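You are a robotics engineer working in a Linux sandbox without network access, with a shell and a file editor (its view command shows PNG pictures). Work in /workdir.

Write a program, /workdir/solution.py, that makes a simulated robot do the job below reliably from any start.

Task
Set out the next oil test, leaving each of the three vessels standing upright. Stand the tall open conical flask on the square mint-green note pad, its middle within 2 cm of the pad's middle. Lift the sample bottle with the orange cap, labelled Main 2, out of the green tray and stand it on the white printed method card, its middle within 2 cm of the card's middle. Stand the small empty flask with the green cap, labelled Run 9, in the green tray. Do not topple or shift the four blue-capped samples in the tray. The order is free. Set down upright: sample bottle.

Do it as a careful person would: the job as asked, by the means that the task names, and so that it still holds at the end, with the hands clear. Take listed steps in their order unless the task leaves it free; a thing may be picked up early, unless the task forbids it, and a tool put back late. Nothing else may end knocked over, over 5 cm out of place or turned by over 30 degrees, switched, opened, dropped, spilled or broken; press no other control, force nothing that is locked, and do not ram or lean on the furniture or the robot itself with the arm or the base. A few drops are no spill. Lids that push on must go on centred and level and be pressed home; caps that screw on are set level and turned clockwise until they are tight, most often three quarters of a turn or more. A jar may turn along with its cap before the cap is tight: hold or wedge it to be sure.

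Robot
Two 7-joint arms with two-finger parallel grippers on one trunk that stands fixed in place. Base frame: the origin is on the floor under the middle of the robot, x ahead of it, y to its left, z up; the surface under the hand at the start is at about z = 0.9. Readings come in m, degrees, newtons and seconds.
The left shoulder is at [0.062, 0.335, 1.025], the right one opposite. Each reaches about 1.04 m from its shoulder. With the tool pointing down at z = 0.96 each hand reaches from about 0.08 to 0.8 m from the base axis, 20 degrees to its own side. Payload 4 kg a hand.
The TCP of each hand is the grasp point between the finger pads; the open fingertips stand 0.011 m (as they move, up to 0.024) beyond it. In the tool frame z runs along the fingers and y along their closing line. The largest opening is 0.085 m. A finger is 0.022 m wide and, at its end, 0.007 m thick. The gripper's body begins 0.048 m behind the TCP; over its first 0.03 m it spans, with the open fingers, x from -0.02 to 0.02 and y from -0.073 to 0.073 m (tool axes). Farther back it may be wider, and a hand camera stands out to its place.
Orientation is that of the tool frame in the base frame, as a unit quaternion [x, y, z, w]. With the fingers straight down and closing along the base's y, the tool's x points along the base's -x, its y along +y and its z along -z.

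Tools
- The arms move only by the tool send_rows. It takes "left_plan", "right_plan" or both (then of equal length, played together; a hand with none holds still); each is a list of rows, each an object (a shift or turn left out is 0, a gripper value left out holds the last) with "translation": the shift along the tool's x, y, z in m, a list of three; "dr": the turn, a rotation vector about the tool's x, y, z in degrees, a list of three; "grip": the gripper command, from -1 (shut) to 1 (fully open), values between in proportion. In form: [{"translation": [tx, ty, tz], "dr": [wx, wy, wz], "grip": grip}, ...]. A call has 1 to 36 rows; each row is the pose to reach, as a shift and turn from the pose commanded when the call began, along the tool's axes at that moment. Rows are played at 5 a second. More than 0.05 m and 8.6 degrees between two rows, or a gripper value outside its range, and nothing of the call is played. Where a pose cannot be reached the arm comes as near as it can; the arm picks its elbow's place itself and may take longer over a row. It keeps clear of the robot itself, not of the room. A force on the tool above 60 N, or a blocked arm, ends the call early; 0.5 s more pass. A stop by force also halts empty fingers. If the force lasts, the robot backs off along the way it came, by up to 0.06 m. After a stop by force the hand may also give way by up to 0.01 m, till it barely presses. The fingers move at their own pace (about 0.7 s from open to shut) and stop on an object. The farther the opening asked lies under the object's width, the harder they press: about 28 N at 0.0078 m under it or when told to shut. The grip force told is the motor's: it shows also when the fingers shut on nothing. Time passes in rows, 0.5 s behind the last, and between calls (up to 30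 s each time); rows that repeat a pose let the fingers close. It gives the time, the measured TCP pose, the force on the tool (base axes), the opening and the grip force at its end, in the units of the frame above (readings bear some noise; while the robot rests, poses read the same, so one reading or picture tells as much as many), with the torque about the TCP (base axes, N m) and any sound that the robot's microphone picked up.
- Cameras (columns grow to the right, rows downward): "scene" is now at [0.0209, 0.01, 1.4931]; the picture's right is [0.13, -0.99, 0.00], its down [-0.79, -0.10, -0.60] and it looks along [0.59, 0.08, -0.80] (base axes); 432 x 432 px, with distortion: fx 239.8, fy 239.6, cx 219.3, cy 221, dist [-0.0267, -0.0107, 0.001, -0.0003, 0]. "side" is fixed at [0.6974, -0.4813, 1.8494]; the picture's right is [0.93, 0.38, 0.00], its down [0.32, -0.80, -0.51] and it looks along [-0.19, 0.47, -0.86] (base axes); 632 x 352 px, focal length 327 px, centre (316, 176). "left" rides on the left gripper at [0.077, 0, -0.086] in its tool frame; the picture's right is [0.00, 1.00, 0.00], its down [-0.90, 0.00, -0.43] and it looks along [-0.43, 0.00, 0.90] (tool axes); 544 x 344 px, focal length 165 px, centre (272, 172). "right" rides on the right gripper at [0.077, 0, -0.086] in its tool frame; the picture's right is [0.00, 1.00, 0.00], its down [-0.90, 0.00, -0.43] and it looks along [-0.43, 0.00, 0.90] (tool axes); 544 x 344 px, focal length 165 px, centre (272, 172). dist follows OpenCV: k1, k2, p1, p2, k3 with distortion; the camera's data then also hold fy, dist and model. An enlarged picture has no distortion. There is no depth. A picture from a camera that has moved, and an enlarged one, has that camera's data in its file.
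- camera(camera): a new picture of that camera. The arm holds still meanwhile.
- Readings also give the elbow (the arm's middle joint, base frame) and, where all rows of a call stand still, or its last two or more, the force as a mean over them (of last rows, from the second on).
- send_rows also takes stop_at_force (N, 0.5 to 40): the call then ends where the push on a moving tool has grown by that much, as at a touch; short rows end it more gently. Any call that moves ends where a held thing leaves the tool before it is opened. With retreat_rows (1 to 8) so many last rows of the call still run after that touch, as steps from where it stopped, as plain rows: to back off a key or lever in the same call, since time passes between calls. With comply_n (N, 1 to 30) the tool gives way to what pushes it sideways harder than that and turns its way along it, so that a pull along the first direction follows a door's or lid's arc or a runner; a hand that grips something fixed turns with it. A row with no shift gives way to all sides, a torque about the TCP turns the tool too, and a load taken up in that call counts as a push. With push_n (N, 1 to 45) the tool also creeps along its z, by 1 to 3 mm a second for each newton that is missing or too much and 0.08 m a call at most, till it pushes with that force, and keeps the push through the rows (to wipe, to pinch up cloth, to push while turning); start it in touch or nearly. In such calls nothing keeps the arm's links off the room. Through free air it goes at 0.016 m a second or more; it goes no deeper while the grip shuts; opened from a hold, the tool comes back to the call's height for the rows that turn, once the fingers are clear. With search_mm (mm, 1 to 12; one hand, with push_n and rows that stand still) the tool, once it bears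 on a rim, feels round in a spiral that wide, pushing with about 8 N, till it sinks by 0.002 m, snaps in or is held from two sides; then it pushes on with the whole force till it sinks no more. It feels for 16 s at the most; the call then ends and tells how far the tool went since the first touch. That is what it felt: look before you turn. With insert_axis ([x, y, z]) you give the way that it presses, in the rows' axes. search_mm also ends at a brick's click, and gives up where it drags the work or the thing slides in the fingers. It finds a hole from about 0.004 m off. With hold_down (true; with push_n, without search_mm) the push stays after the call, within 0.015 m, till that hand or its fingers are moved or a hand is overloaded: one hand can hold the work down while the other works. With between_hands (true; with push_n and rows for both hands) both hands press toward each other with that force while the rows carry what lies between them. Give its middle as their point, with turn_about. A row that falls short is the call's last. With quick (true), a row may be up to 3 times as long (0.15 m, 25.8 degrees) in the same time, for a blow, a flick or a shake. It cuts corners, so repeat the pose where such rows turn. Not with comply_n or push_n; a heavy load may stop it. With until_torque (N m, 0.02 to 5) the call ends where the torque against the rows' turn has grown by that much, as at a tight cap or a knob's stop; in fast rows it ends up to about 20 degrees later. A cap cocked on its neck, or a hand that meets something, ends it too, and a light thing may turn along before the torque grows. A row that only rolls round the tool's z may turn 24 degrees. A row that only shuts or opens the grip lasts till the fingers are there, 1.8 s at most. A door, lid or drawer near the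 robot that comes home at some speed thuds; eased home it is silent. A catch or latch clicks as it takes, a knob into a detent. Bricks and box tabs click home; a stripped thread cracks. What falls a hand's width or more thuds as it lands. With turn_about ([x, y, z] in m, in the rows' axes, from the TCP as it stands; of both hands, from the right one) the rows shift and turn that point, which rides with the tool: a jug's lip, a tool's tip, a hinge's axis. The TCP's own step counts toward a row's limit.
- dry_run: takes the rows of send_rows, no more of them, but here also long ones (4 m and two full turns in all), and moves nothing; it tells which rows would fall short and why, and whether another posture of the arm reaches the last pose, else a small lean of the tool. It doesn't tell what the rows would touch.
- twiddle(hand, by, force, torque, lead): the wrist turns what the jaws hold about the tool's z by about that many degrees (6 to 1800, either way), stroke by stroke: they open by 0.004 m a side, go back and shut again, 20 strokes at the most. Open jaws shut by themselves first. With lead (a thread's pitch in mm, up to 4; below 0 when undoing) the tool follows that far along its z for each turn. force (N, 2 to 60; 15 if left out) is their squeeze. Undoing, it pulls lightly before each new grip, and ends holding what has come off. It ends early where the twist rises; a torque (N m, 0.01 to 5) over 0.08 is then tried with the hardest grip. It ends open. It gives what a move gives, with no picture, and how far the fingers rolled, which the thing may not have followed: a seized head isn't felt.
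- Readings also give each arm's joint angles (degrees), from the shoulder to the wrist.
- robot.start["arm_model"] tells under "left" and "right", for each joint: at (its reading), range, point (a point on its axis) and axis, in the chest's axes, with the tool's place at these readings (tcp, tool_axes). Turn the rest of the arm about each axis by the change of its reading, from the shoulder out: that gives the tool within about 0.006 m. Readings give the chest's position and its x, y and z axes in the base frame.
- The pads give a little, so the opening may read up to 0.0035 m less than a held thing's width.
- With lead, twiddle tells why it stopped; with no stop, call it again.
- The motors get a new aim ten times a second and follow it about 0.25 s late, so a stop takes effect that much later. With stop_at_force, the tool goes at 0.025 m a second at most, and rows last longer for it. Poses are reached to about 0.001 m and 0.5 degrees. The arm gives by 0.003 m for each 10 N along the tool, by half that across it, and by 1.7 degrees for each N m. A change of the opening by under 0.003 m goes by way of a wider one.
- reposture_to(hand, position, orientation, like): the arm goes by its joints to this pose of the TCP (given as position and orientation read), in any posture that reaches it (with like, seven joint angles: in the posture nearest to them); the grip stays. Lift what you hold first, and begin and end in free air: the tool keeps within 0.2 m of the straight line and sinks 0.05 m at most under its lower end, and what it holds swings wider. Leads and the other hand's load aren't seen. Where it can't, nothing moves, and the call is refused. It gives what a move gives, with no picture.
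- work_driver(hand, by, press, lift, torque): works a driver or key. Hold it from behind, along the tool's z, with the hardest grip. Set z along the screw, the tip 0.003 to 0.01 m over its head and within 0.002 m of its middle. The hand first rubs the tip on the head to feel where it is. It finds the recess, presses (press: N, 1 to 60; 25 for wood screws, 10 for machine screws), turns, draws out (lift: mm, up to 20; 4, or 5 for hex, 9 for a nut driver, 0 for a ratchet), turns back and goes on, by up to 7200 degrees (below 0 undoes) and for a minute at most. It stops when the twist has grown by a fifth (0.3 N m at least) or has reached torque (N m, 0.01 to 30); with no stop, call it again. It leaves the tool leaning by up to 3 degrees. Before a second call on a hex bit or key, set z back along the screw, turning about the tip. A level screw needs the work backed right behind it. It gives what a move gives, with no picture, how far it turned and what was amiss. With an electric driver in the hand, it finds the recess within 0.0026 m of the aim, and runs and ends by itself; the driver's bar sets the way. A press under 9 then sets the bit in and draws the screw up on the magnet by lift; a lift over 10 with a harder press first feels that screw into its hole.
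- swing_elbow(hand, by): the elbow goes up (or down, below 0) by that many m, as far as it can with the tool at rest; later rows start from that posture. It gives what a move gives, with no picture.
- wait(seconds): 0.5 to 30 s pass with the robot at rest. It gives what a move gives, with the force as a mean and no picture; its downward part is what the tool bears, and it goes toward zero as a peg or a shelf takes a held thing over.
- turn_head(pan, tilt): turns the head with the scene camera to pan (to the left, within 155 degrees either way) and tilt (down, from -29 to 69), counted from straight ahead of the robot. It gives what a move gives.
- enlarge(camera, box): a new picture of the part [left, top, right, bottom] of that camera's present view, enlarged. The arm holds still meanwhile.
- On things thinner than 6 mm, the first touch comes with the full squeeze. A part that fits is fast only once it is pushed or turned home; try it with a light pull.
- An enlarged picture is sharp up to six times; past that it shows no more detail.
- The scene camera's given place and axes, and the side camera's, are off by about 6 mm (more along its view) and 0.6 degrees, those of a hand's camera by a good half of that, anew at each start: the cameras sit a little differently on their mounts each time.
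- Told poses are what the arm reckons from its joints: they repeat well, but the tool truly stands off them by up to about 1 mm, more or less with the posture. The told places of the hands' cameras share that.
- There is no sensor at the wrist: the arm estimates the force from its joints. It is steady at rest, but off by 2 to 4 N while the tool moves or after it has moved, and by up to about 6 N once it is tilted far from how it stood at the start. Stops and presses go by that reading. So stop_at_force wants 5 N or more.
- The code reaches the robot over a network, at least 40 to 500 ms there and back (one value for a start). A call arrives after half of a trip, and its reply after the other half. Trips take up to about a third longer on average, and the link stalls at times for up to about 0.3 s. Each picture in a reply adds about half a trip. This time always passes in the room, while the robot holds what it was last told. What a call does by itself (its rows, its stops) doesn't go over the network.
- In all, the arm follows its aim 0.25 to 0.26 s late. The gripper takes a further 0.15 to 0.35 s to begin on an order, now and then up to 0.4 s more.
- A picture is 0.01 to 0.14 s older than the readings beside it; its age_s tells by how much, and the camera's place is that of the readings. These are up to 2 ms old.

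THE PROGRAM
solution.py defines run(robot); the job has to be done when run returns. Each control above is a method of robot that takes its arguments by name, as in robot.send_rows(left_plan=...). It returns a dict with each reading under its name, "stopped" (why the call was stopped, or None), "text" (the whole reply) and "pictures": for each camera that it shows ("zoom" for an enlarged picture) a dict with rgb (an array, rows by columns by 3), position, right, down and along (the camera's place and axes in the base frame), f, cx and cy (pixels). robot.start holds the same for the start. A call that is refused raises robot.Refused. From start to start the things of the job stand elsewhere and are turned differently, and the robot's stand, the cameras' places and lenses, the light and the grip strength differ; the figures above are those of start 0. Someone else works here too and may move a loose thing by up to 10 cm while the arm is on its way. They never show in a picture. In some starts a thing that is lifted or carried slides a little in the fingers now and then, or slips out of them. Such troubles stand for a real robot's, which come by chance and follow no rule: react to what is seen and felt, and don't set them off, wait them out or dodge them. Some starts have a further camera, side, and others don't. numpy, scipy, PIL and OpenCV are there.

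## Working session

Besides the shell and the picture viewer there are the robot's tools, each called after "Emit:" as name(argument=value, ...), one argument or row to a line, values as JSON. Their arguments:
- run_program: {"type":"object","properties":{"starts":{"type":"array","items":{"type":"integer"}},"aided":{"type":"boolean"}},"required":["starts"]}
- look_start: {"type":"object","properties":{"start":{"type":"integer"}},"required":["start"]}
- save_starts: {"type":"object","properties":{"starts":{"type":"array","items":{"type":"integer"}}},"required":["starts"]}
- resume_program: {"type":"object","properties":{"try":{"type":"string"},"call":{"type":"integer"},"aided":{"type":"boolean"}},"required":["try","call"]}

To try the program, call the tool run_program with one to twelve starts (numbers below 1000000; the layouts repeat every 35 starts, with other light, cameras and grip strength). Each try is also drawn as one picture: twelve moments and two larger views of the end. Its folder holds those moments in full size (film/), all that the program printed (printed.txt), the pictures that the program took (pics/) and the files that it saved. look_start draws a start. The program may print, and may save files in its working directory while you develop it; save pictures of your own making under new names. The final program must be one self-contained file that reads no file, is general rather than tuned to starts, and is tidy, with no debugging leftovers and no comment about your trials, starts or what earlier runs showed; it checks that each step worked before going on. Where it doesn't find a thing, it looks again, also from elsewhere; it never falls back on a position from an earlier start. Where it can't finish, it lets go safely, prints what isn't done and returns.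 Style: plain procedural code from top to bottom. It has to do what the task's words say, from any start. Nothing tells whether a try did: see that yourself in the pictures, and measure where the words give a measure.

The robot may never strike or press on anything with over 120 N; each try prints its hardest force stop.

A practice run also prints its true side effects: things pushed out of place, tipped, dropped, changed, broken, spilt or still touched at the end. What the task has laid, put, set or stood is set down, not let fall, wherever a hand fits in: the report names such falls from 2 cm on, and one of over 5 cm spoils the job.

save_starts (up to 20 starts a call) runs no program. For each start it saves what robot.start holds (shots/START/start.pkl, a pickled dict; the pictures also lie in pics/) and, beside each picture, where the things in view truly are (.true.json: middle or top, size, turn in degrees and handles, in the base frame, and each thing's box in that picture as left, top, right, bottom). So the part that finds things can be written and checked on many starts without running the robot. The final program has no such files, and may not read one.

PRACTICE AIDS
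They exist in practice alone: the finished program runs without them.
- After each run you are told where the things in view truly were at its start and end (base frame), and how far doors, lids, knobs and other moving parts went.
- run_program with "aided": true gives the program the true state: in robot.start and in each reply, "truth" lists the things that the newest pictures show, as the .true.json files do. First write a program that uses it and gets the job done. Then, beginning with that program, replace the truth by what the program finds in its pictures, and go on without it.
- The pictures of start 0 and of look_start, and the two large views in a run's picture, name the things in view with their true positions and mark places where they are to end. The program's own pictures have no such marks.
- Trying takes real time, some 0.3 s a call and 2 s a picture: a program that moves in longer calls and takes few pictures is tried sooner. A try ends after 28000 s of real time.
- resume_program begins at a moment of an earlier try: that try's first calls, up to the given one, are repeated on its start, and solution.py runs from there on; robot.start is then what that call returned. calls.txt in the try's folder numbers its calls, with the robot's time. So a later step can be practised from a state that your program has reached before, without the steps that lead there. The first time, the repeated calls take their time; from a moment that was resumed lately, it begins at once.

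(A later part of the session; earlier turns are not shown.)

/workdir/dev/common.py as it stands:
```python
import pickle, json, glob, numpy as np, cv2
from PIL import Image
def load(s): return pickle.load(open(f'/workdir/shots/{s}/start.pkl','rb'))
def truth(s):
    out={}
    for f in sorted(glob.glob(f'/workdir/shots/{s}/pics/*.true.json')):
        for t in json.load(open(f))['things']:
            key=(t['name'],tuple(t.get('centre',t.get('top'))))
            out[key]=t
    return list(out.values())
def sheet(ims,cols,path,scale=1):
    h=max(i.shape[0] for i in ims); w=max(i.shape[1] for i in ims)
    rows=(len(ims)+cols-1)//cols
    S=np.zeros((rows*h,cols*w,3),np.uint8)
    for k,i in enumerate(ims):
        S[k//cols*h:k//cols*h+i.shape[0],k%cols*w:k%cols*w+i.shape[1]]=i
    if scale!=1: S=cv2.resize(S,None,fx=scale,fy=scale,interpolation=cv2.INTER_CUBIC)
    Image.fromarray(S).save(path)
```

Emit:
run_program(
  starts=[0],
  aided=true,
)

```text
start 0: the program ran to its end; ended at 30 s after 37 calls; force stops 0; side effects: none; picture: runs/003_start0/film.png
truly, at the start (base frame, m): conical flask middle [0.43, 0.322, 0.972], turned -53.0 degrees; mint note pad middle [0.426, 0.161, 0.904], turned 19.0 degrees; sample bottle middle [0.812, -0.246, 0.942], turned -135.0 degrees; method card middle [0.636, -0.214, 0.9], turned -93.0 degrees; sample flask middle [0.33, -0.2, 0.945], turned -90.0 degrees; green tray top [0.805, -0.169, 0.903], turned -90.0 degrees; sample flask middle [0.778, -0.095, 0.949], turned -132.0 degrees; sample flask middle [0.843, -0.187, 0.949], turned -128.0 degrees; sample bottle middle [0.76, -0.164, 0.942], turned -128.0 degrees; sample bottle middle [0.742, -0.215, 0.942], turned -140.0 degrees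; screw cap middle [0.33, -0.2, 0.985], turned -90.0 degrees; mantle heat switch middle [0.538, 0.176, 0.964], turned to -0.0 degrees (shut 0.0, open 24.0); stirrer dial middle [0.531, 0.231, 0.965], turned to 0.0 degrees (shut 0.0, open 270.0); steel elbow middle [0.676, 0.22, 1.216], turned -90.0 degrees; big flange clamp middle [0.663, 0.262, 1.243], turned to -0.0 degrees (shut 0.0, open 60.0); boiling flask middle [0.676, 0.187, 1.081], turned -90.0 degrees
truly, at the end (base frame, m): conical flask middle [0.431, 0.322, 0.972], turned -53.0 degrees; mint note pad middle [0.426, 0.161, 0.904], turned 19.0 degrees; sample bottle middle [0.812, -0.246, 0.942], turned -135.0 degrees; method card middle [0.636, -0.214, 0.9], turned -93.0 degrees; sample flask middle [0.33, -0.2, 0.945], turned -90.0 degrees; green tray top [0.805, -0.169, 0.903], turned -90.0 degrees; sample flask middle [0.778, -0.095, 0.949], turned -132.0 degrees; sample flask middle [0.843, -0.187, 0.949], turned -128.0 degrees; sample bottle middle [0.76, -0.164, 0.942], turned -128.0 degrees; sample bottle middle [0.742, -0.215, 0.942], turned -140.0 degrees; joint clamp lock screw middle [0.622, 0.387, 1.134], turned to 0.0 degrees (shut 0.0, open 180.0); black joint clamp middle [0.63, 0.41, 1.133], turned to 0.0 degrees (shut 0.0, open 100.0); stirrer dial middle [0.531, 0.231, 0.965], turned to 0.0 degrees (shut 0.0, open 270.0); big flange clamp middle [0.663, 0.262, 1.243], turned to -0.0 degrees (shut 0.0, open 60.0); mantle heat switch middle [0.538, 0.176, 0.964], turned to -0.0 degrees (shut 0.0, open 24.0); receiving flask middle [0.667, 0.407, 1.059], turned -90.0 degrees
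truly, parts that move: mantle heat switch turns from 0 (shut) to 24 (open) degrees: -0 at the start, -0 to -0 on the way, -0 at the end; stirrer dial turns from 0 (shut) to 270 (open) degrees: 0 at the start, 0 to 0 on the way, 0 at the end; big flange clamp turns from 0 (shut) to 60 (open) degrees: -0 at the start, -0 to -0 on the way, -0 at the end; joint clamp lock screw turns from 0 (shut) to 180 (open) degrees: 0 at the start, 0 to 0 on the way, 0 at the end; black joint clamp turns from 0 (shut) to 100 (open) degrees: 0 at the start, 0 to 0 on the way, 0 at the end
s: [22.5, 9.3, 1.1, 52.3, -0.1, 117.8, 47.1]
right_elbow: [0.1251, -0.3091, 1.44]
chest position: [0.0001, 0.0001, 1.0249]
chest axes: [[1.0, 0.0, 0.0], [0.0, 1.0, 0.0], [0.0, 0.0, 1.0]]
head pan, tilt: [-0.1, 50.0]
left t 26.6 err [ 0.1 -0.1 10.4] 0.0 stopped in row 1 (left hand): the force on the tool changed by as much as was asked; the commanded pose now lies on the row's line, as far along as the tool got [-18.0, 11.5, -23.1, 98.7, 4.8, 70.8, 173.8] [0.1348, 0.361, 1.4379] [0.8, 0.5, 1.7] 0.0363 []
t: 26.6
left_position: [0.4301, 0.3219, 1.0254]
left_orientation: [0.0, 1.0, 0.0, 0.0]
left_force: [0.8, 0.5, 1.7]
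left_wrist_torque: [-0.07, 0.16, -0.16]
left_gripper_width: 0.0363
left_grasp_force: 27.4
left_joint angles: [-18.0, 11.5, -23.1, 98.7, 4.8, 70.8, 173.8]
left_elbow: [0.1348, 0.361, 1.4379]
right_position: [0.3831, -0.2002, 1.2804]
right_orientation: [0.826, 0.564, 0.005, 0.002]
right_force: [0.0, 0.9, 0.8]
right_wrist_torque: [-0.07, -0.03, 0.18]
right_gripper_width: 0.0512
right_grasp_force: 0.0
right_joint angles: [22.5, 9.3, 1.1, 52.3, -0.1, 117.8, 47.1]
right_elbow: [0.1251, -0.3091, 1.44]
left joints allow a turn about the tool's z of: [0.0, -360.0]
chest position: [0.0001, 0.0001, 1.0249]
chest axes: [[1.0, 0.0, 0.0], [0.0, 1.0, 0.0], [0.0, 0.0, 1.0]]
head pan, tilt: [-0.1, 50.0]
stopped in row 1 (left hand): the force on the tool changed by as much as was asked; the commanded pose now lies on the row's line, as far along as the tool got
t: 28.3
left_position: [0.4301, 0.3219, 1.0254]
left_orientation: [0.0, 1.0, 0.0, 0.0]
left_force: [1.2, 0.5, 1.3]
left_mean force: [0.98, 0.43, 1.4]
left_wrist_torque: [-0.12, 0.17, -0.14]
left_gripper_width: 0.0851
left_grasp_force: 0.0
left_joint angles: [-18.1, 11.5, -23.1, 98.7, 4.8, 70.8, 173.8]
left_elbow: [0.1348, 0.361, 1.4379]
right_position: [0.3831, -0.2002, 1.2804]
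right_orientation: [0.826, 0.564, 0.005, 0.002]
right_force: [1.0, -0.4, -0.2]
right_mean force: [0.97, 0.01, 0.14]
right_wrist_torque: [0.12, 0.1, 0.18]
right_gripper_width: 0.0512
right_grasp_force: 0.1
right_joint angles: [22.5, 9.3, 1.1, 52.3, -0.1, 117.8, 47.1]
right_elbow: [0.1251, -0.3091, 1.44]
left joints allow a turn about the tool's z of: [0.0, -360.0]
chest position: [0.0001, 0.0001, 1.0249]
chest axes: [[1.0, 0.0, 0.0], [0.0, 1.0, 0.0], [0.0, 0.0, 1.0]]
head pan, tilt: [-0.1, 50.0]
left t 29.7 err [-0.3 -0.1 -0.3] 0.23 None [-18.0, 8.7, -23.2, 78.7, 3.4, 93.1, 175.3] [0.1172, 0.355, 1.441] [0.3, -0.6, -1.0] 0.0851 []
```

```bash
cd /workdir/runs/003_start0; ls; grep -E "^(left|right) t|left_mean|left_gripper|left_force|sound" printed.txt | cut -c1-330; cd /workdir/dev; cat >> common.py <<'E'
from scipy.spatial.transform import Rotation as Rot
def proj(pic,P):
    d=np.asarray(P,float)-pic['position']; z=d@pic['along']
    x=(d@pic['right'])/z; y=(d@pic['down'])/z
    if 'dist' in pic and pic['dist'] is not None:
        k1,k2,p1,p2,k3=pic['dist']; r2=x*x+y*y; g=1+r2*(k1+r2*(k2+r2*k3))
        x,y=x*g+2*p1*x*y+p2*(r2+2*x*x), y*g+p1*(r2+2*y*y)+2*p2*x*y
    return np.stack([pic['cx']+pic['f']*x,pic['cy']+pic.get('fy',pic['f'])*y],-1)
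def plane(pic,o,a,b,ra,rb,res=0.0005,grid=0.01):
    A=np.arange(ra[0],ra[1],res*np.sign(ra[1]-ra[0])); B=np.arange(rb[0],rb[1],res*np.sign(rb[1]-rb[0]))
    P=np.asarray(o)+A[None,:,None]*np.asarray(a)+B[:,None,None]*np.asarray(b)
    uv=(proj(pic,P)-0.5).astype(np.float32)
    im=cv2.remap(pic['rgb'],uv[...,0],uv[...,1],cv2.INTER_CUBIC)
    if grid:
        ov=im.copy()
        for v in np.arange(np.ceil(min(ra)/grid),max(ra)/grid)*grid:
            i=int(np.argmin(abs(A-v))); cv2.line(ov,(i,0),(i,len(B)),(255,0,0) if abs(v)<1e-6 else (0,255,255),1)
            if round(v/grid)%2==0: cv2.putText(im,f'{v*100:.0f}',(i,10),0,0.35,(255,0,255)); cv2.putText(ov,f'{v*100:.0f}',(i,10),0,0.35,(255,0,255))
        for v in np.arange(np.ceil(min(rb)/grid),max(rb)/grid)*grid:
            i=int(np.argmin(abs(B-v))); cv2.line(ov,(0,i),(len(A),i),(255,0,0) if abs(v)<1e-6 else (0,255,255),1)
            if round(v/grid)%2==0: cv2.putText(im,f'{v*100:.0f}',(0,i),0,0.35,(255,0,255)); cv2.putText(ov,f'{v*100:.0f}',(0,i),0,0.35,(255,0,255))
        im=cv2.addWeighted(im,0.75,ov,0.25,0)
    return im
E
python3 -c "
from common import *
D='../runs/003_start0/'
L=lambda n: pickle.load(open(D+n+'.pkl','rb'))
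sheet([L(n)['pictures']['zoom']['rgb'] for n in ['z_con_scene','z_con_side','z_gr_scene','z_or_scene','z_grip','z_grip2','z_con_l1','z_con_l2','z_con_l3','z_con_l4','z_con_l5','z_con_l6']],3,'../view/a.png')
"
```

```text
calls.txt
film
film.png
pics
pose_g.pkl
pose_g2.pkl
printed.txt
solution.py
z_con_l1.pkl
z_con_l2.pkl
z_con_l3.pkl
z_con_l4.pkl
z_con_l5.pkl
z_con_l6.pkl
z_con_scene.pkl
z_con_side.pkl
z_gr_scene.pkl
z_grip.pkl
z_grip2.pkl
z_or_scene.pkl
right t 7.2 err [-20.3  -0.3 -21.4] 30.0 None [24.7, 8.8, 3.6, 53.2, -0.5, 117.6, 68.7] [0.1208, -0.3082, 1.441] [-2.4, 2.2, 0.3] 0.0851 []
right t 10.8 err [-16.9  -0.1 -19.4] 93.5 None [22.6, 9.3, 1.1, 52.2, -0.1, 117.8, 47.0] [0.1251, -0.3091, 1.44] [-1.0, 2.1, 1.9] 0.0512 []
left t 15.2 err [-0.1  0.1 -0.5] 0.16 None [-18.1, 9.0, -23.4, 78.5, 3.5, 93.3, 175.2] [0.1181, 0.3549, 1.4411] [-0.6, -0.6, -1.2] 0.0851 []
left t 16.8 err [0.7 0.5 0.2] 0.11 None [-18.3, 9.6, -23.1, 90.4, 3.8, 80.8, 174.9] [0.123, 0.3569, 1.4398] [-0.4, -0.5, 2.2] 0.0851 []
left t 18.4 err [-0.7 -0.5 -0.2] 0.11 None [-18.0, 11.5, -23.1, 98.8, 4.8, 70.8, 173.8] [0.1351, 0.361, 1.438] [-0.1, 0.9, 1.3] 0.0851 []
left_force: [0.1, 0.7, 0.4]
left_mean force: [0.08, 0.71, 0.42]
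left_gripper_width: 0.0363
left t 22.6 err [ 0.2 -0.1  0.1] 0.0 None [-18.2, 10.6, -23.1, 95.9, 4.3, 74.3, 174.2] [0.1291, 0.3591, 1.439] [-1.1, 0.2, -3.7] 0.0363 []
left_force: [-1.1, 0.2, -3.7]
left_gripper_width: 0.0363
left_force: [-1.2, -0.1, -3.4]
left_mean force: [-1.14, -0.04, -3.33]
left_gripper_width: 0.0363
left t 26.6 err [ 0.1 -0.1 10.4] 0.0 stopped in row 1 (left hand): the force on the tool changed by as much as was asked; the commanded pose now lies on the row's line, as far along as the tool got [-18.0, 11.5, -23.1, 98.7, 4.8, 70.8, 173.8] [0.1348, 0.361, 1.4379] [0.8, 0.5, 1.7] 0.0363 []
left_force: [0.8, 0.5, 1.7]
left_gripper_width: 0.0363
left_force: [1.2, 0.5, 1.3]
left_mean force: [0.98, 0.43, 1.4]
left_gripper_width: 0.0851
left t 29.7 err [-0.3 -0.1 -0.3] 0.23 None [-18.0, 8.7, -23.2, 78.7, 3.4, 93.1, 175.3] [0.1172, 0.355, 1.441] [0.3, -0.6, -1.0] 0.0851 []
```

View /workdir/view/a.png

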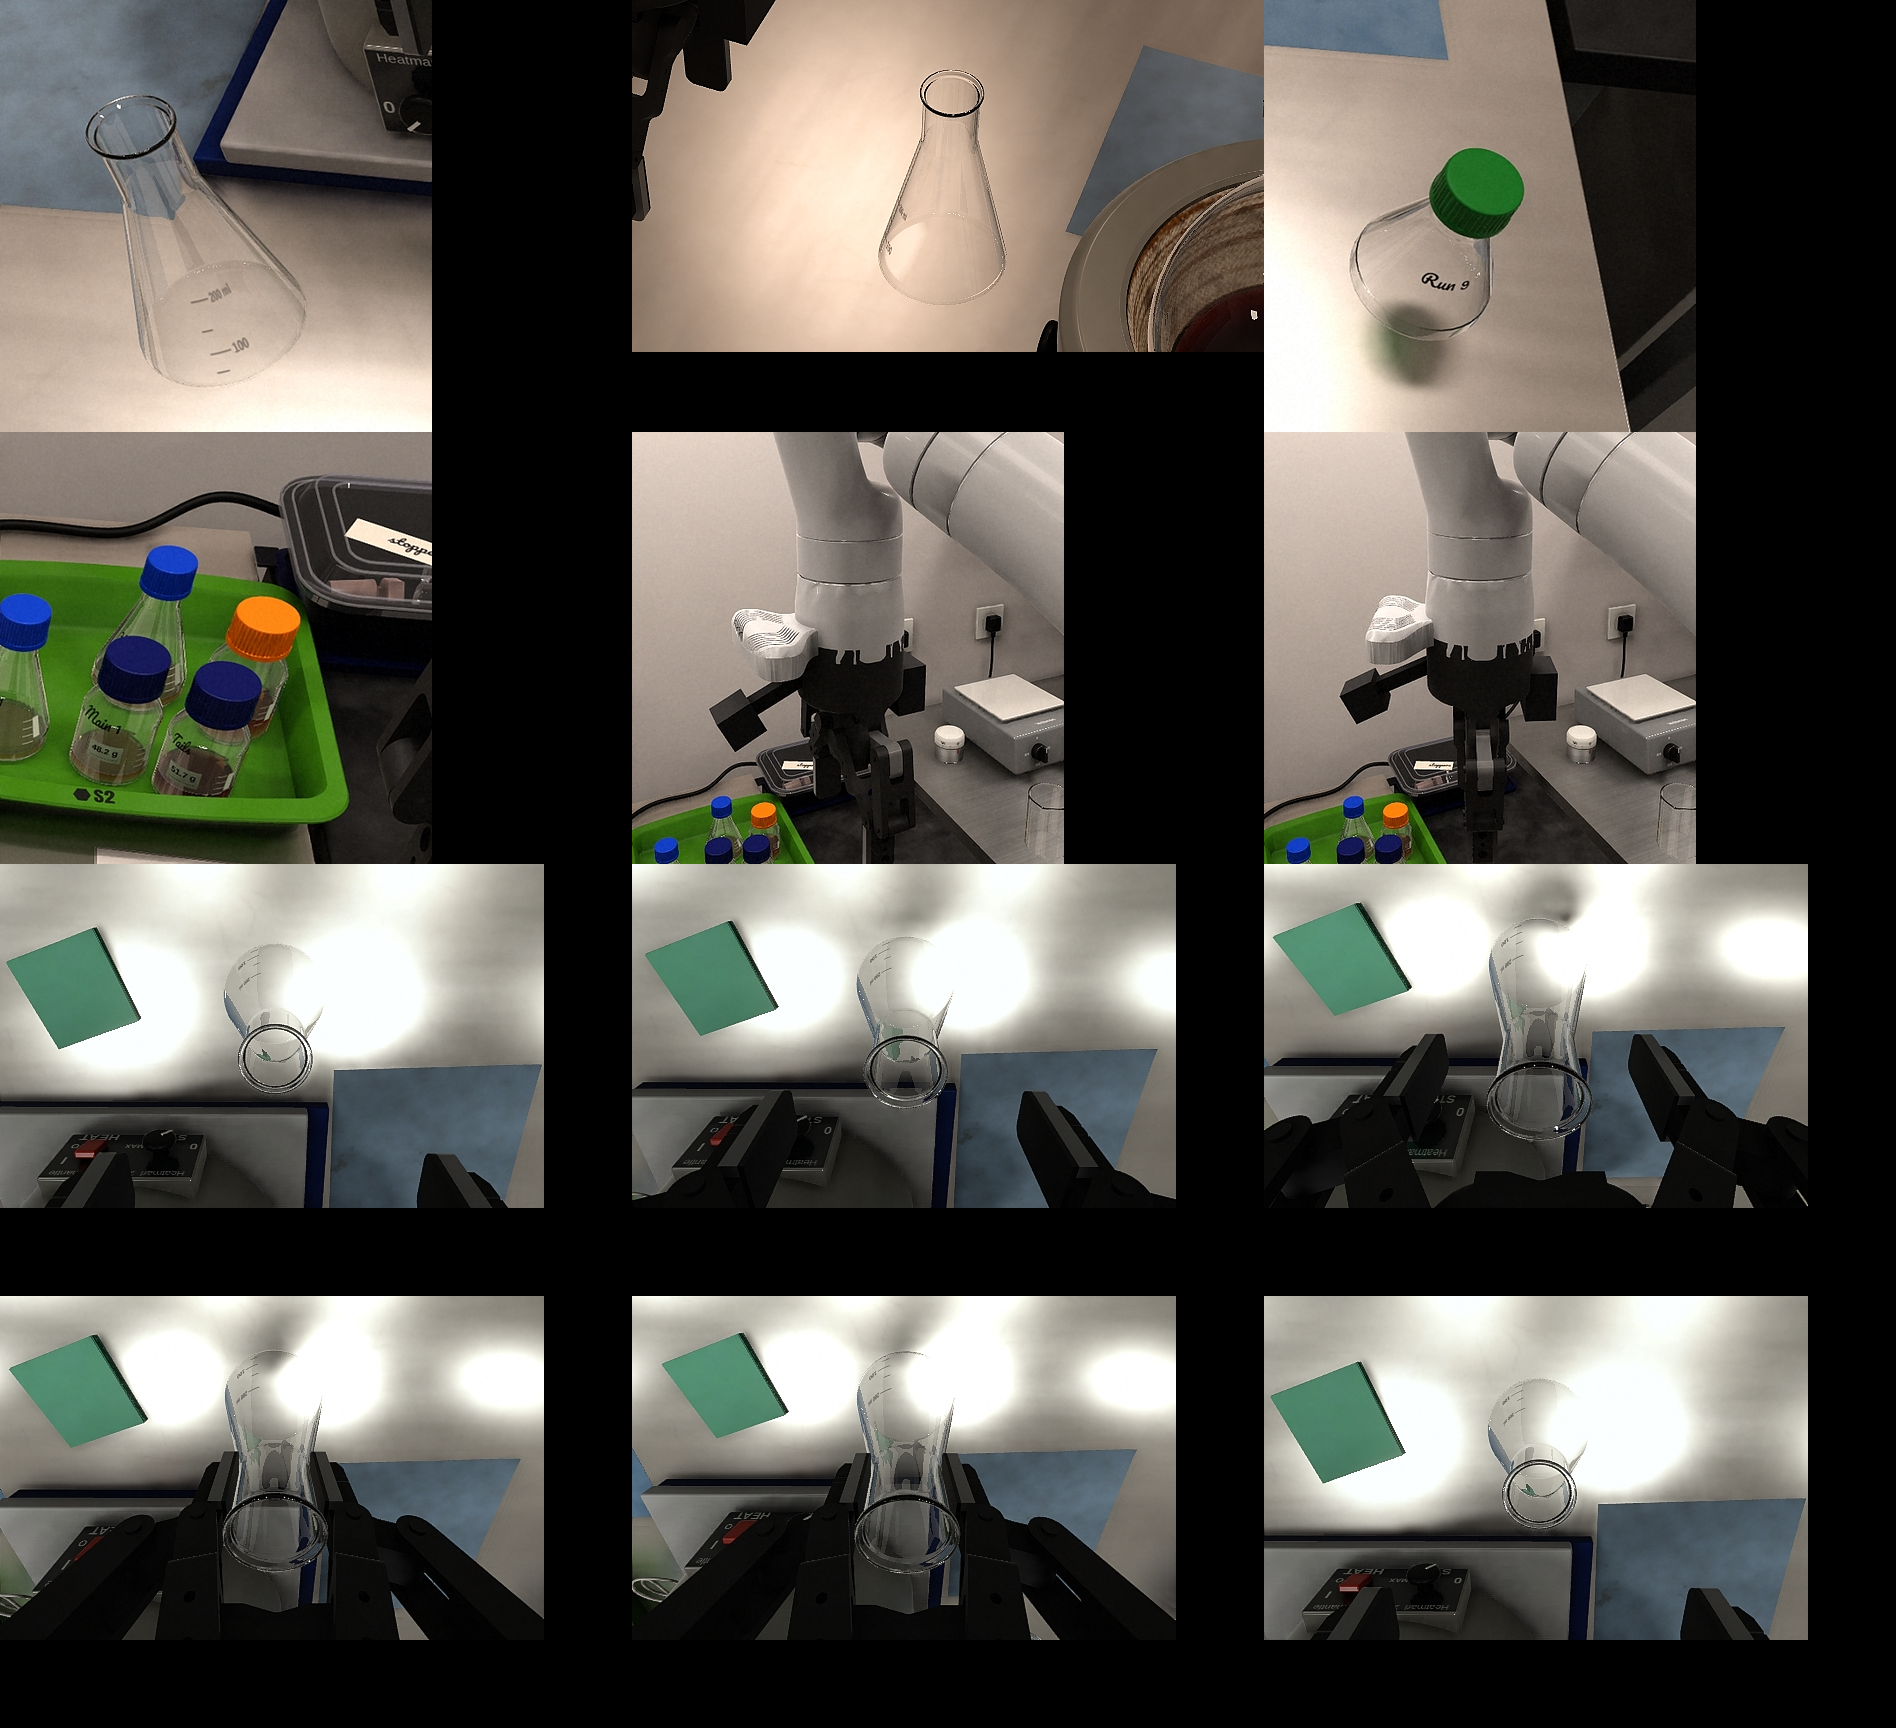

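```bash
cd /workdir/dev; python3 -c "
from common import *
D='../runs/003_start0/'
L=lambda n: pickle.load(open(D+n+'.pkl','rb'))
r=L('pose_g2'); R=Rot.from_quat(r['right_orientation']).as_matrix(); p=np.array(r['right_position'])
pic=L('z_grip2')['pictures']['zoom']
a=plane(pic,p,R[:,0],R[:,2],(0.14,-0.1),(-0.3,0.03),0.0005)
def side(n,c,h=0.16,res=0.00028):
    pic=L(n)['pictures']['zoom']; d=np.array(c)-pic['position']; d[2]=0; d/=np.linalg.norm(d); a=np.array([d[1],-d[0],0])
    return plane(pic,c,a,[0,0,1],(-0.06,0.06),(h,-0.02),res)
b=side('z_con_scene',[0.43,0.322,0.9]); c=side('z_or_scene',[0.812,-0.246,0.903],0.12,0.00022); d=side('z_gr_scene',[0.33,-0.2,0.9],0.12,0.00022)
sheet([a,b,c],3,'../view/a.png')
pic=L('z_con_l1')['pictures']['zoom']
a=plane(pic,[0.43,0.322,1.045],[0,1,0],[1,0,0],(-0.03,0.03),(-0.03,0.03),0.0001,0.005)
def J(n):
    P='../runs/002_start0/pics/'; j={k:(np.array(v) if isinstance(v,list) else v) for k,v in json.load(open(P+n+'.json')).items()}; j['rgb']=np.array(Image.open(P+n+'.png').convert('RGB')); return j
ims=[a]
for n,z in (('007_right',0.903),('007_right',0.95),('002_zoom',0.95),('017_zoom',0.95),('002_zoom',0.903)):
    ims.append(plane(J(n),[0.805,-0.169,z],[0,1,0],[1,0,0],(0.15,-0.15),(0.15,-0.15),0.0005))
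sheet(ims,3,'../view/b.png')
"
```

```text
(no output)
```

View /workdir/view/a.png

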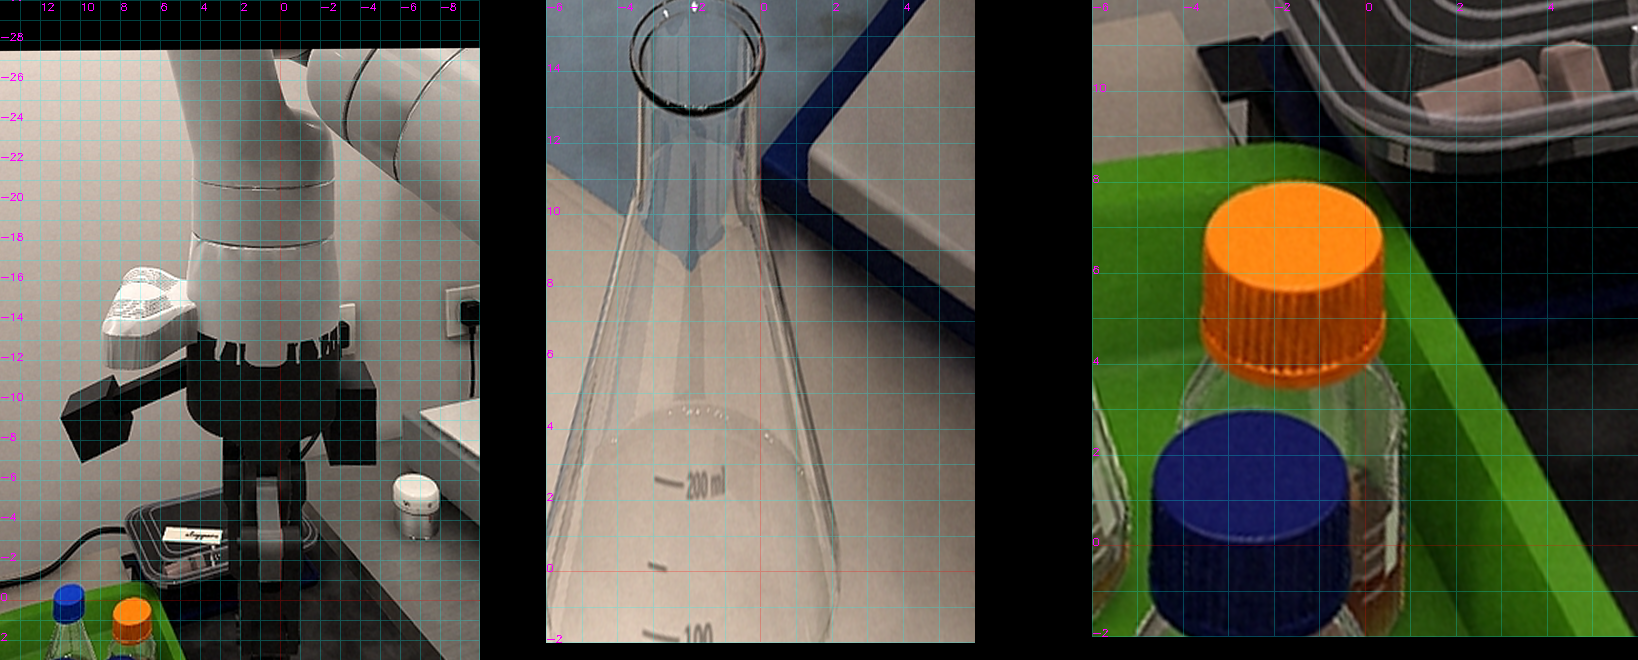

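View /workdir/view/b.png

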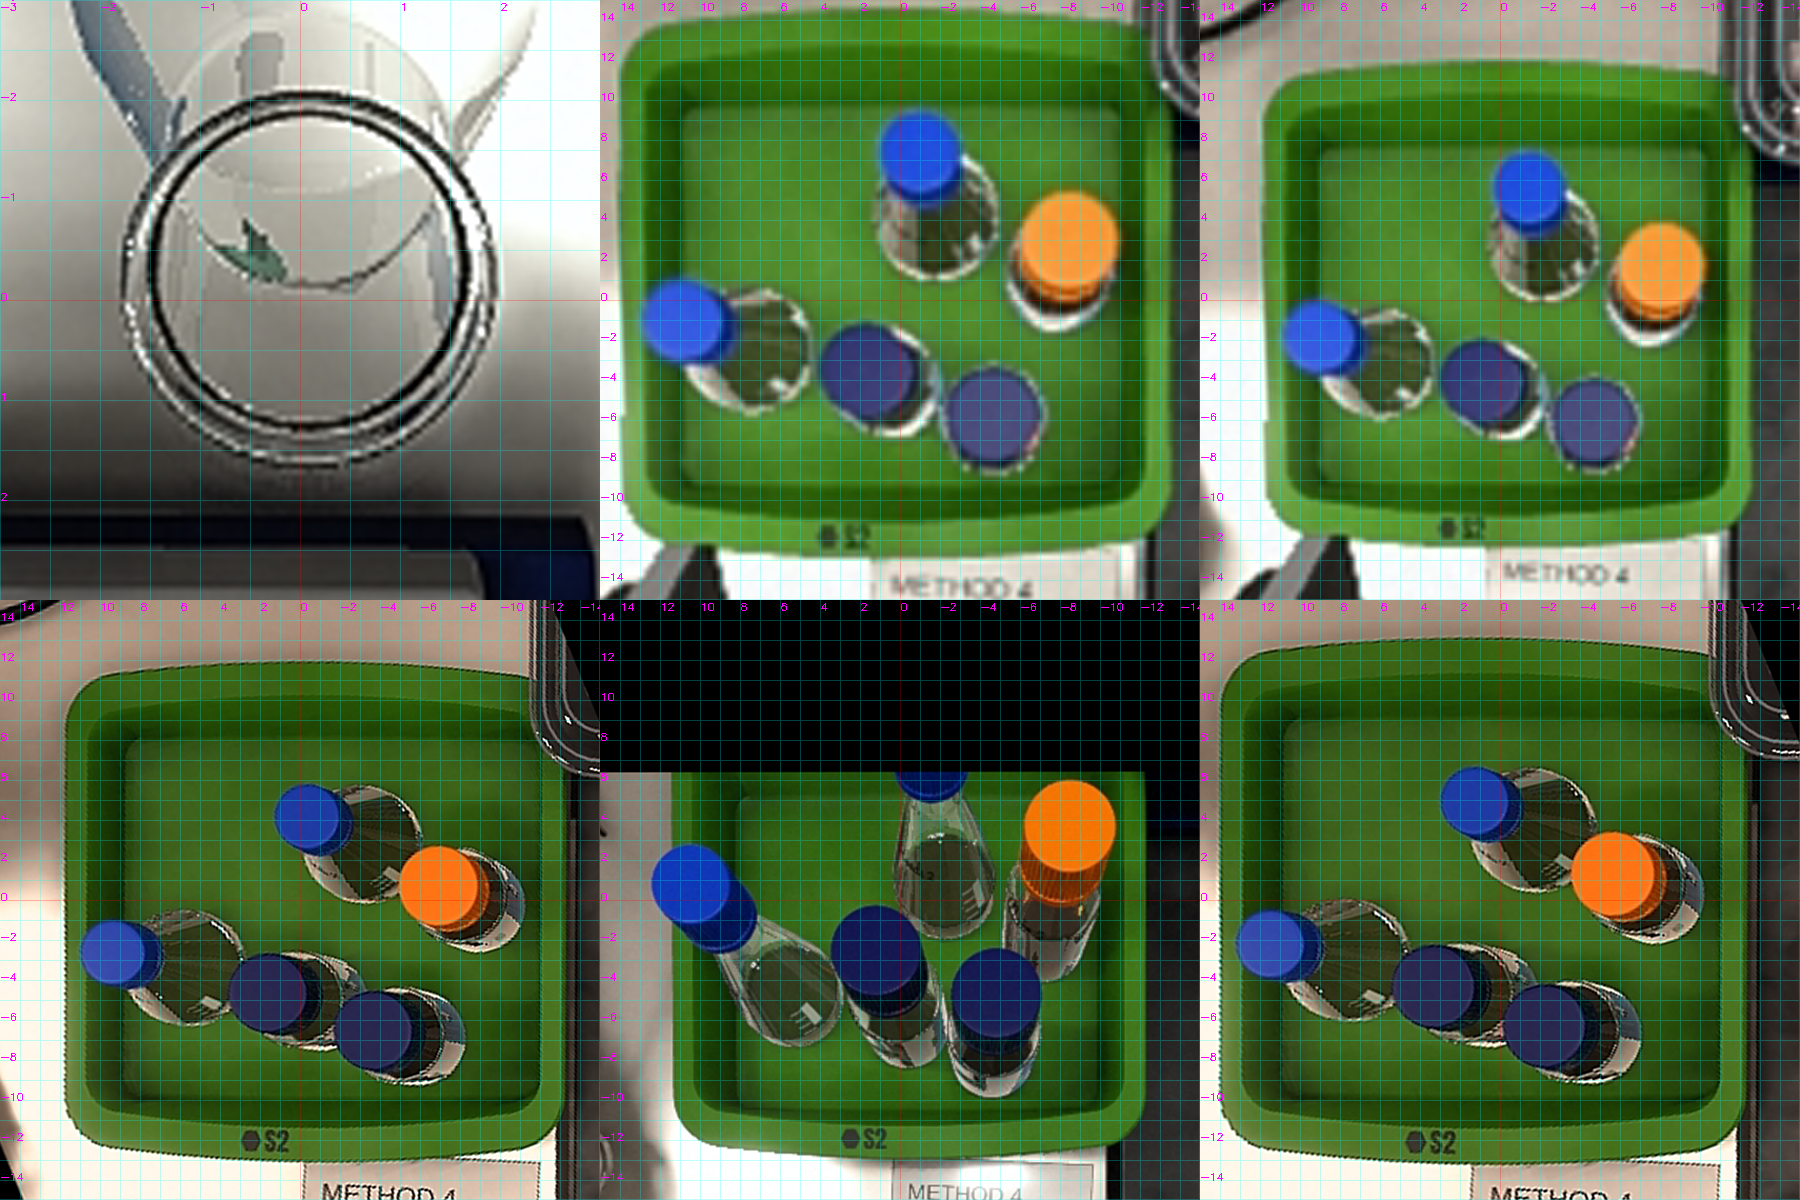

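```bash
cd /workdir; cat > dev/aided1.py <<'E'
import numpy as np, pickle
from scipy.spatial.transform import Rotation as Rot
class S: pass
SH={'left':np.array([0.062,0.335,1.025]),'right':np.array([0.062,-0.335,1.025])}
UP=np.array([0,0,1.])
def pose(h): return np.array(S.r[h+'_position'],float), Rot.from_quat(S.r[h+'_orientation'])
def axes(heading,lean=0):
    return Rot.from_euler('z',heading,degrees=True)*Rot.from_euler('y',180-lean,degrees=True)*Rot.from_euler('z',180,degrees=True)
def move(robot,h,p,R=None,grip=None,step=0.03,turn=7,tag='',**kw):
    p0,R0=pose(h)
    p=np.array(p,float); R=R0 if R is None else R
    rv=(R0.inv()*R).as_rotvec(degrees=True)
    n=int(max(1,np.ceil(np.linalg.norm(p-p0)/step),np.ceil(np.linalg.norm(rv)/turn)))
    n=min(n,36)
    rows=[]
    for k in range(1,n+1):
        row={'translation':R0.inv().apply((p-p0)*k/n).tolist(),'dr':(rv*k/n).tolist()}
        if grip is not None: row['grip']=grip
        rows.append(row)
    S.r=robot.send_rows(**{h+'_plan':rows},**kw)
    q,Q=pose(h)
    print(tag,h,'t',S.r['t'],np.round(p,3),'err',np.round((q-p)*1000,1),round((Q.inv()*R).magnitude()*57.3,1),(S.r['stopped'] or '')[:110],np.round(S.r[h+'_joint angles']).astype(int).tolist(),'F',S.r[h+'_force'],'w',S.r[h+'_gripper_width'],S.r[h+'_grasp_force'],[l for l in S.r['text'].split('\n') if 'sound' in l or 'heard' in l])
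def grip(robot,h,g):
    S.r=robot.send_rows(**{h+'_plan':[{'grip':g}]}); print('  grip',S.r[h+'_gripper_width'],S.r[h+'_grasp_force'],S.r[h+'_force'],S.r['stopped'])
def see(robot,name,cam):
    r=robot.camera(camera=cam)
    T=r['truth']
    prev=S.pos[name]
    nm={'conical':'conical flask','pad':'mint note pad','card':'method card','bottle':'sample bottle','small':'sample flask'}[name]
    c=[t for t in T if t['name']==nm and not any(np.linalg.norm(np.array(t['centre'])-b)<0.004 for b in S.blue)]
    if not c: print('   not seen',name); return prev
    t=min(c,key=lambda t:np.linalg.norm(np.array(t['centre'])-prev))
    S.pos[name]=np.array(t['centre']); S.tilt=t['tilt']
    print('   see',name,t['centre'],'tilt',t['tilt'],'rel',np.round((S.pos[name]-pose(cam)[0])*1000),'MOVED' if np.linalg.norm(S.pos[name]-prev)>0.01 and not S.hold else '')
    return S.pos[name]
def az(h,p): return np.degrees(np.arctan2(p[1]-SH[h][1],p[0]-SH[h][0]))
def lean_for(pts):
    for lean in range(25,56):
        ok=True
        for p in pts:
            w=p-axes(az('right',p),lean).apply([0,0,0.3194])
            ok&=np.linalg.norm(w-SH['right'])<0.722
        if ok: break
    return lean
def job(robot,h,name,gz,Rg,goal,Rp,lift,op,off=0.010,via=None):
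    S.hold=False
    for dz in (0.10,0.06,0.03):
        for k in range(3):
            c=S.pos[name].copy(); g=np.array([c[0],c[1],gz])-Rg.apply([0,0,off])
            move(robot,h,g+dz*UP,Rg,op,tag='pre')
            if np.linalg.norm(see(robot,name,h)-c)<0.003: break
    move(robot,h,g,Rg,tag='down',stop_at_force=8); see(robot,name,h)
    grip(robot,h,-1); see(robot,name,h); S.hold=True
    def held():
        see(robot,name,h)
        if S.r[h+'_gripper_width']<0.02:
            print('LOST',S.r['text']); robot.wait(seconds=1); see(robot,name,h); return False
        return True
    move(robot,h,g+0.01*UP,tag='lift')
    if not held(): return
    move(robot,h,g+lift*UP,tag='lift',step=0.015)
    if not held(): return
    for v in via or []:
        move(robot,h,v[0],v[1],tag='via',step=0.02)
        if not held(): return
    q=goal()-Rp.apply([0,0,off])
    move(robot,h,[q[0],q[1],g[2]+lift],Rp,tag='carry',step=0.02)
    if not held(): return
    q=goal()-Rp.apply([0,0,off])
    move(robot,h,q+0.015*UP,Rp,tag='lower',step=0.015)
    if not held(): return
    move(robot,h,q-0.008*UP,Rp,tag='touch',stop_at_force=6); see(robot,name,h)
    grip(robot,h,op); see(robot,name,h)
    move(robot,h,pose(h)[0]+0.09*UP,tag='clear'); see(robot,name,h)
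def run(robot):
    S.r=robot.start; S.hold=False
    T=S.r['truth']; g=lambda n:[np.array(t.get('centre',t.get('top'))) for t in T if t['name']==n]
    card=g('method card')[0]; tray=card+[0.169,0.045,0.003]
    S.blue=[tray+d for d in ([-0.063,-0.046,0.039],[-0.045,0.005,0.039],[-0.027,0.074,0.046],[0.038,-0.018,0.046])]
    S.pos=dict(conical=g('conical flask')[0],pad=g('mint note pad')[0],card=card,bottle=tray+[0.007,-0.077,0.039],small=card+[-0.306,0.014,0.045])
    p,R=pose('left'); move(robot,'left',[p[0]-0.03,p[1],1.2]); move(robot,'left',[0.3,0.36,1.2],axes(240))
    move(robot,'right',[0.42,-0.30,1.19],axes(90,0)); move(robot,'right',[0.55,-0.28,1.17],axes(10,25))
    b=S.pos['bottle']; gz=0.974
    lean=lean_for([np.array([b[0],b[1],gz+0.1])]); print('lean',lean)
    hd=az('right',b)+8
    job(robot,'right','bottle',gz,axes(hd,lean),lambda: np.r_[see(robot,'card','right')[:2],gz-0.003],axes(hd,lean),0.10,0.35)
    spot=tray+[0.046,0.058,0.085]
    lean=lean_for([spot+0.08*UP]); print('lean',lean)
    s=S.pos['small']
    move(robot,'right',[0.5,-0.25,1.12],axes(40,lean))
    job(robot,'right','small',0.985,axes(80,lean),lambda: spot,axes(az('right',spot),lean),0.095,0.25,via=[(np.array([0.55,-0.15,1.09]),axes(35,lean))])
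    move(robot,'right',[0.6,-0.25,1.15],axes(20,30)); move(robot,'right',[0.35,-0.5,1.18],axes(0,0))
    c=S.pos['conical']; p=S.pos['pad']
    job(robot,'left','conical',1.025,axes(az('left',c)+250),lambda: np.r_[see(robot,'pad','left')[:2],1.033],axes(az('left',p)+250),0.025,0.8,off=0)
    robot.camera(camera='scene')
E
cp dev/aided1.py solution.py
```

```text
(no output)
```

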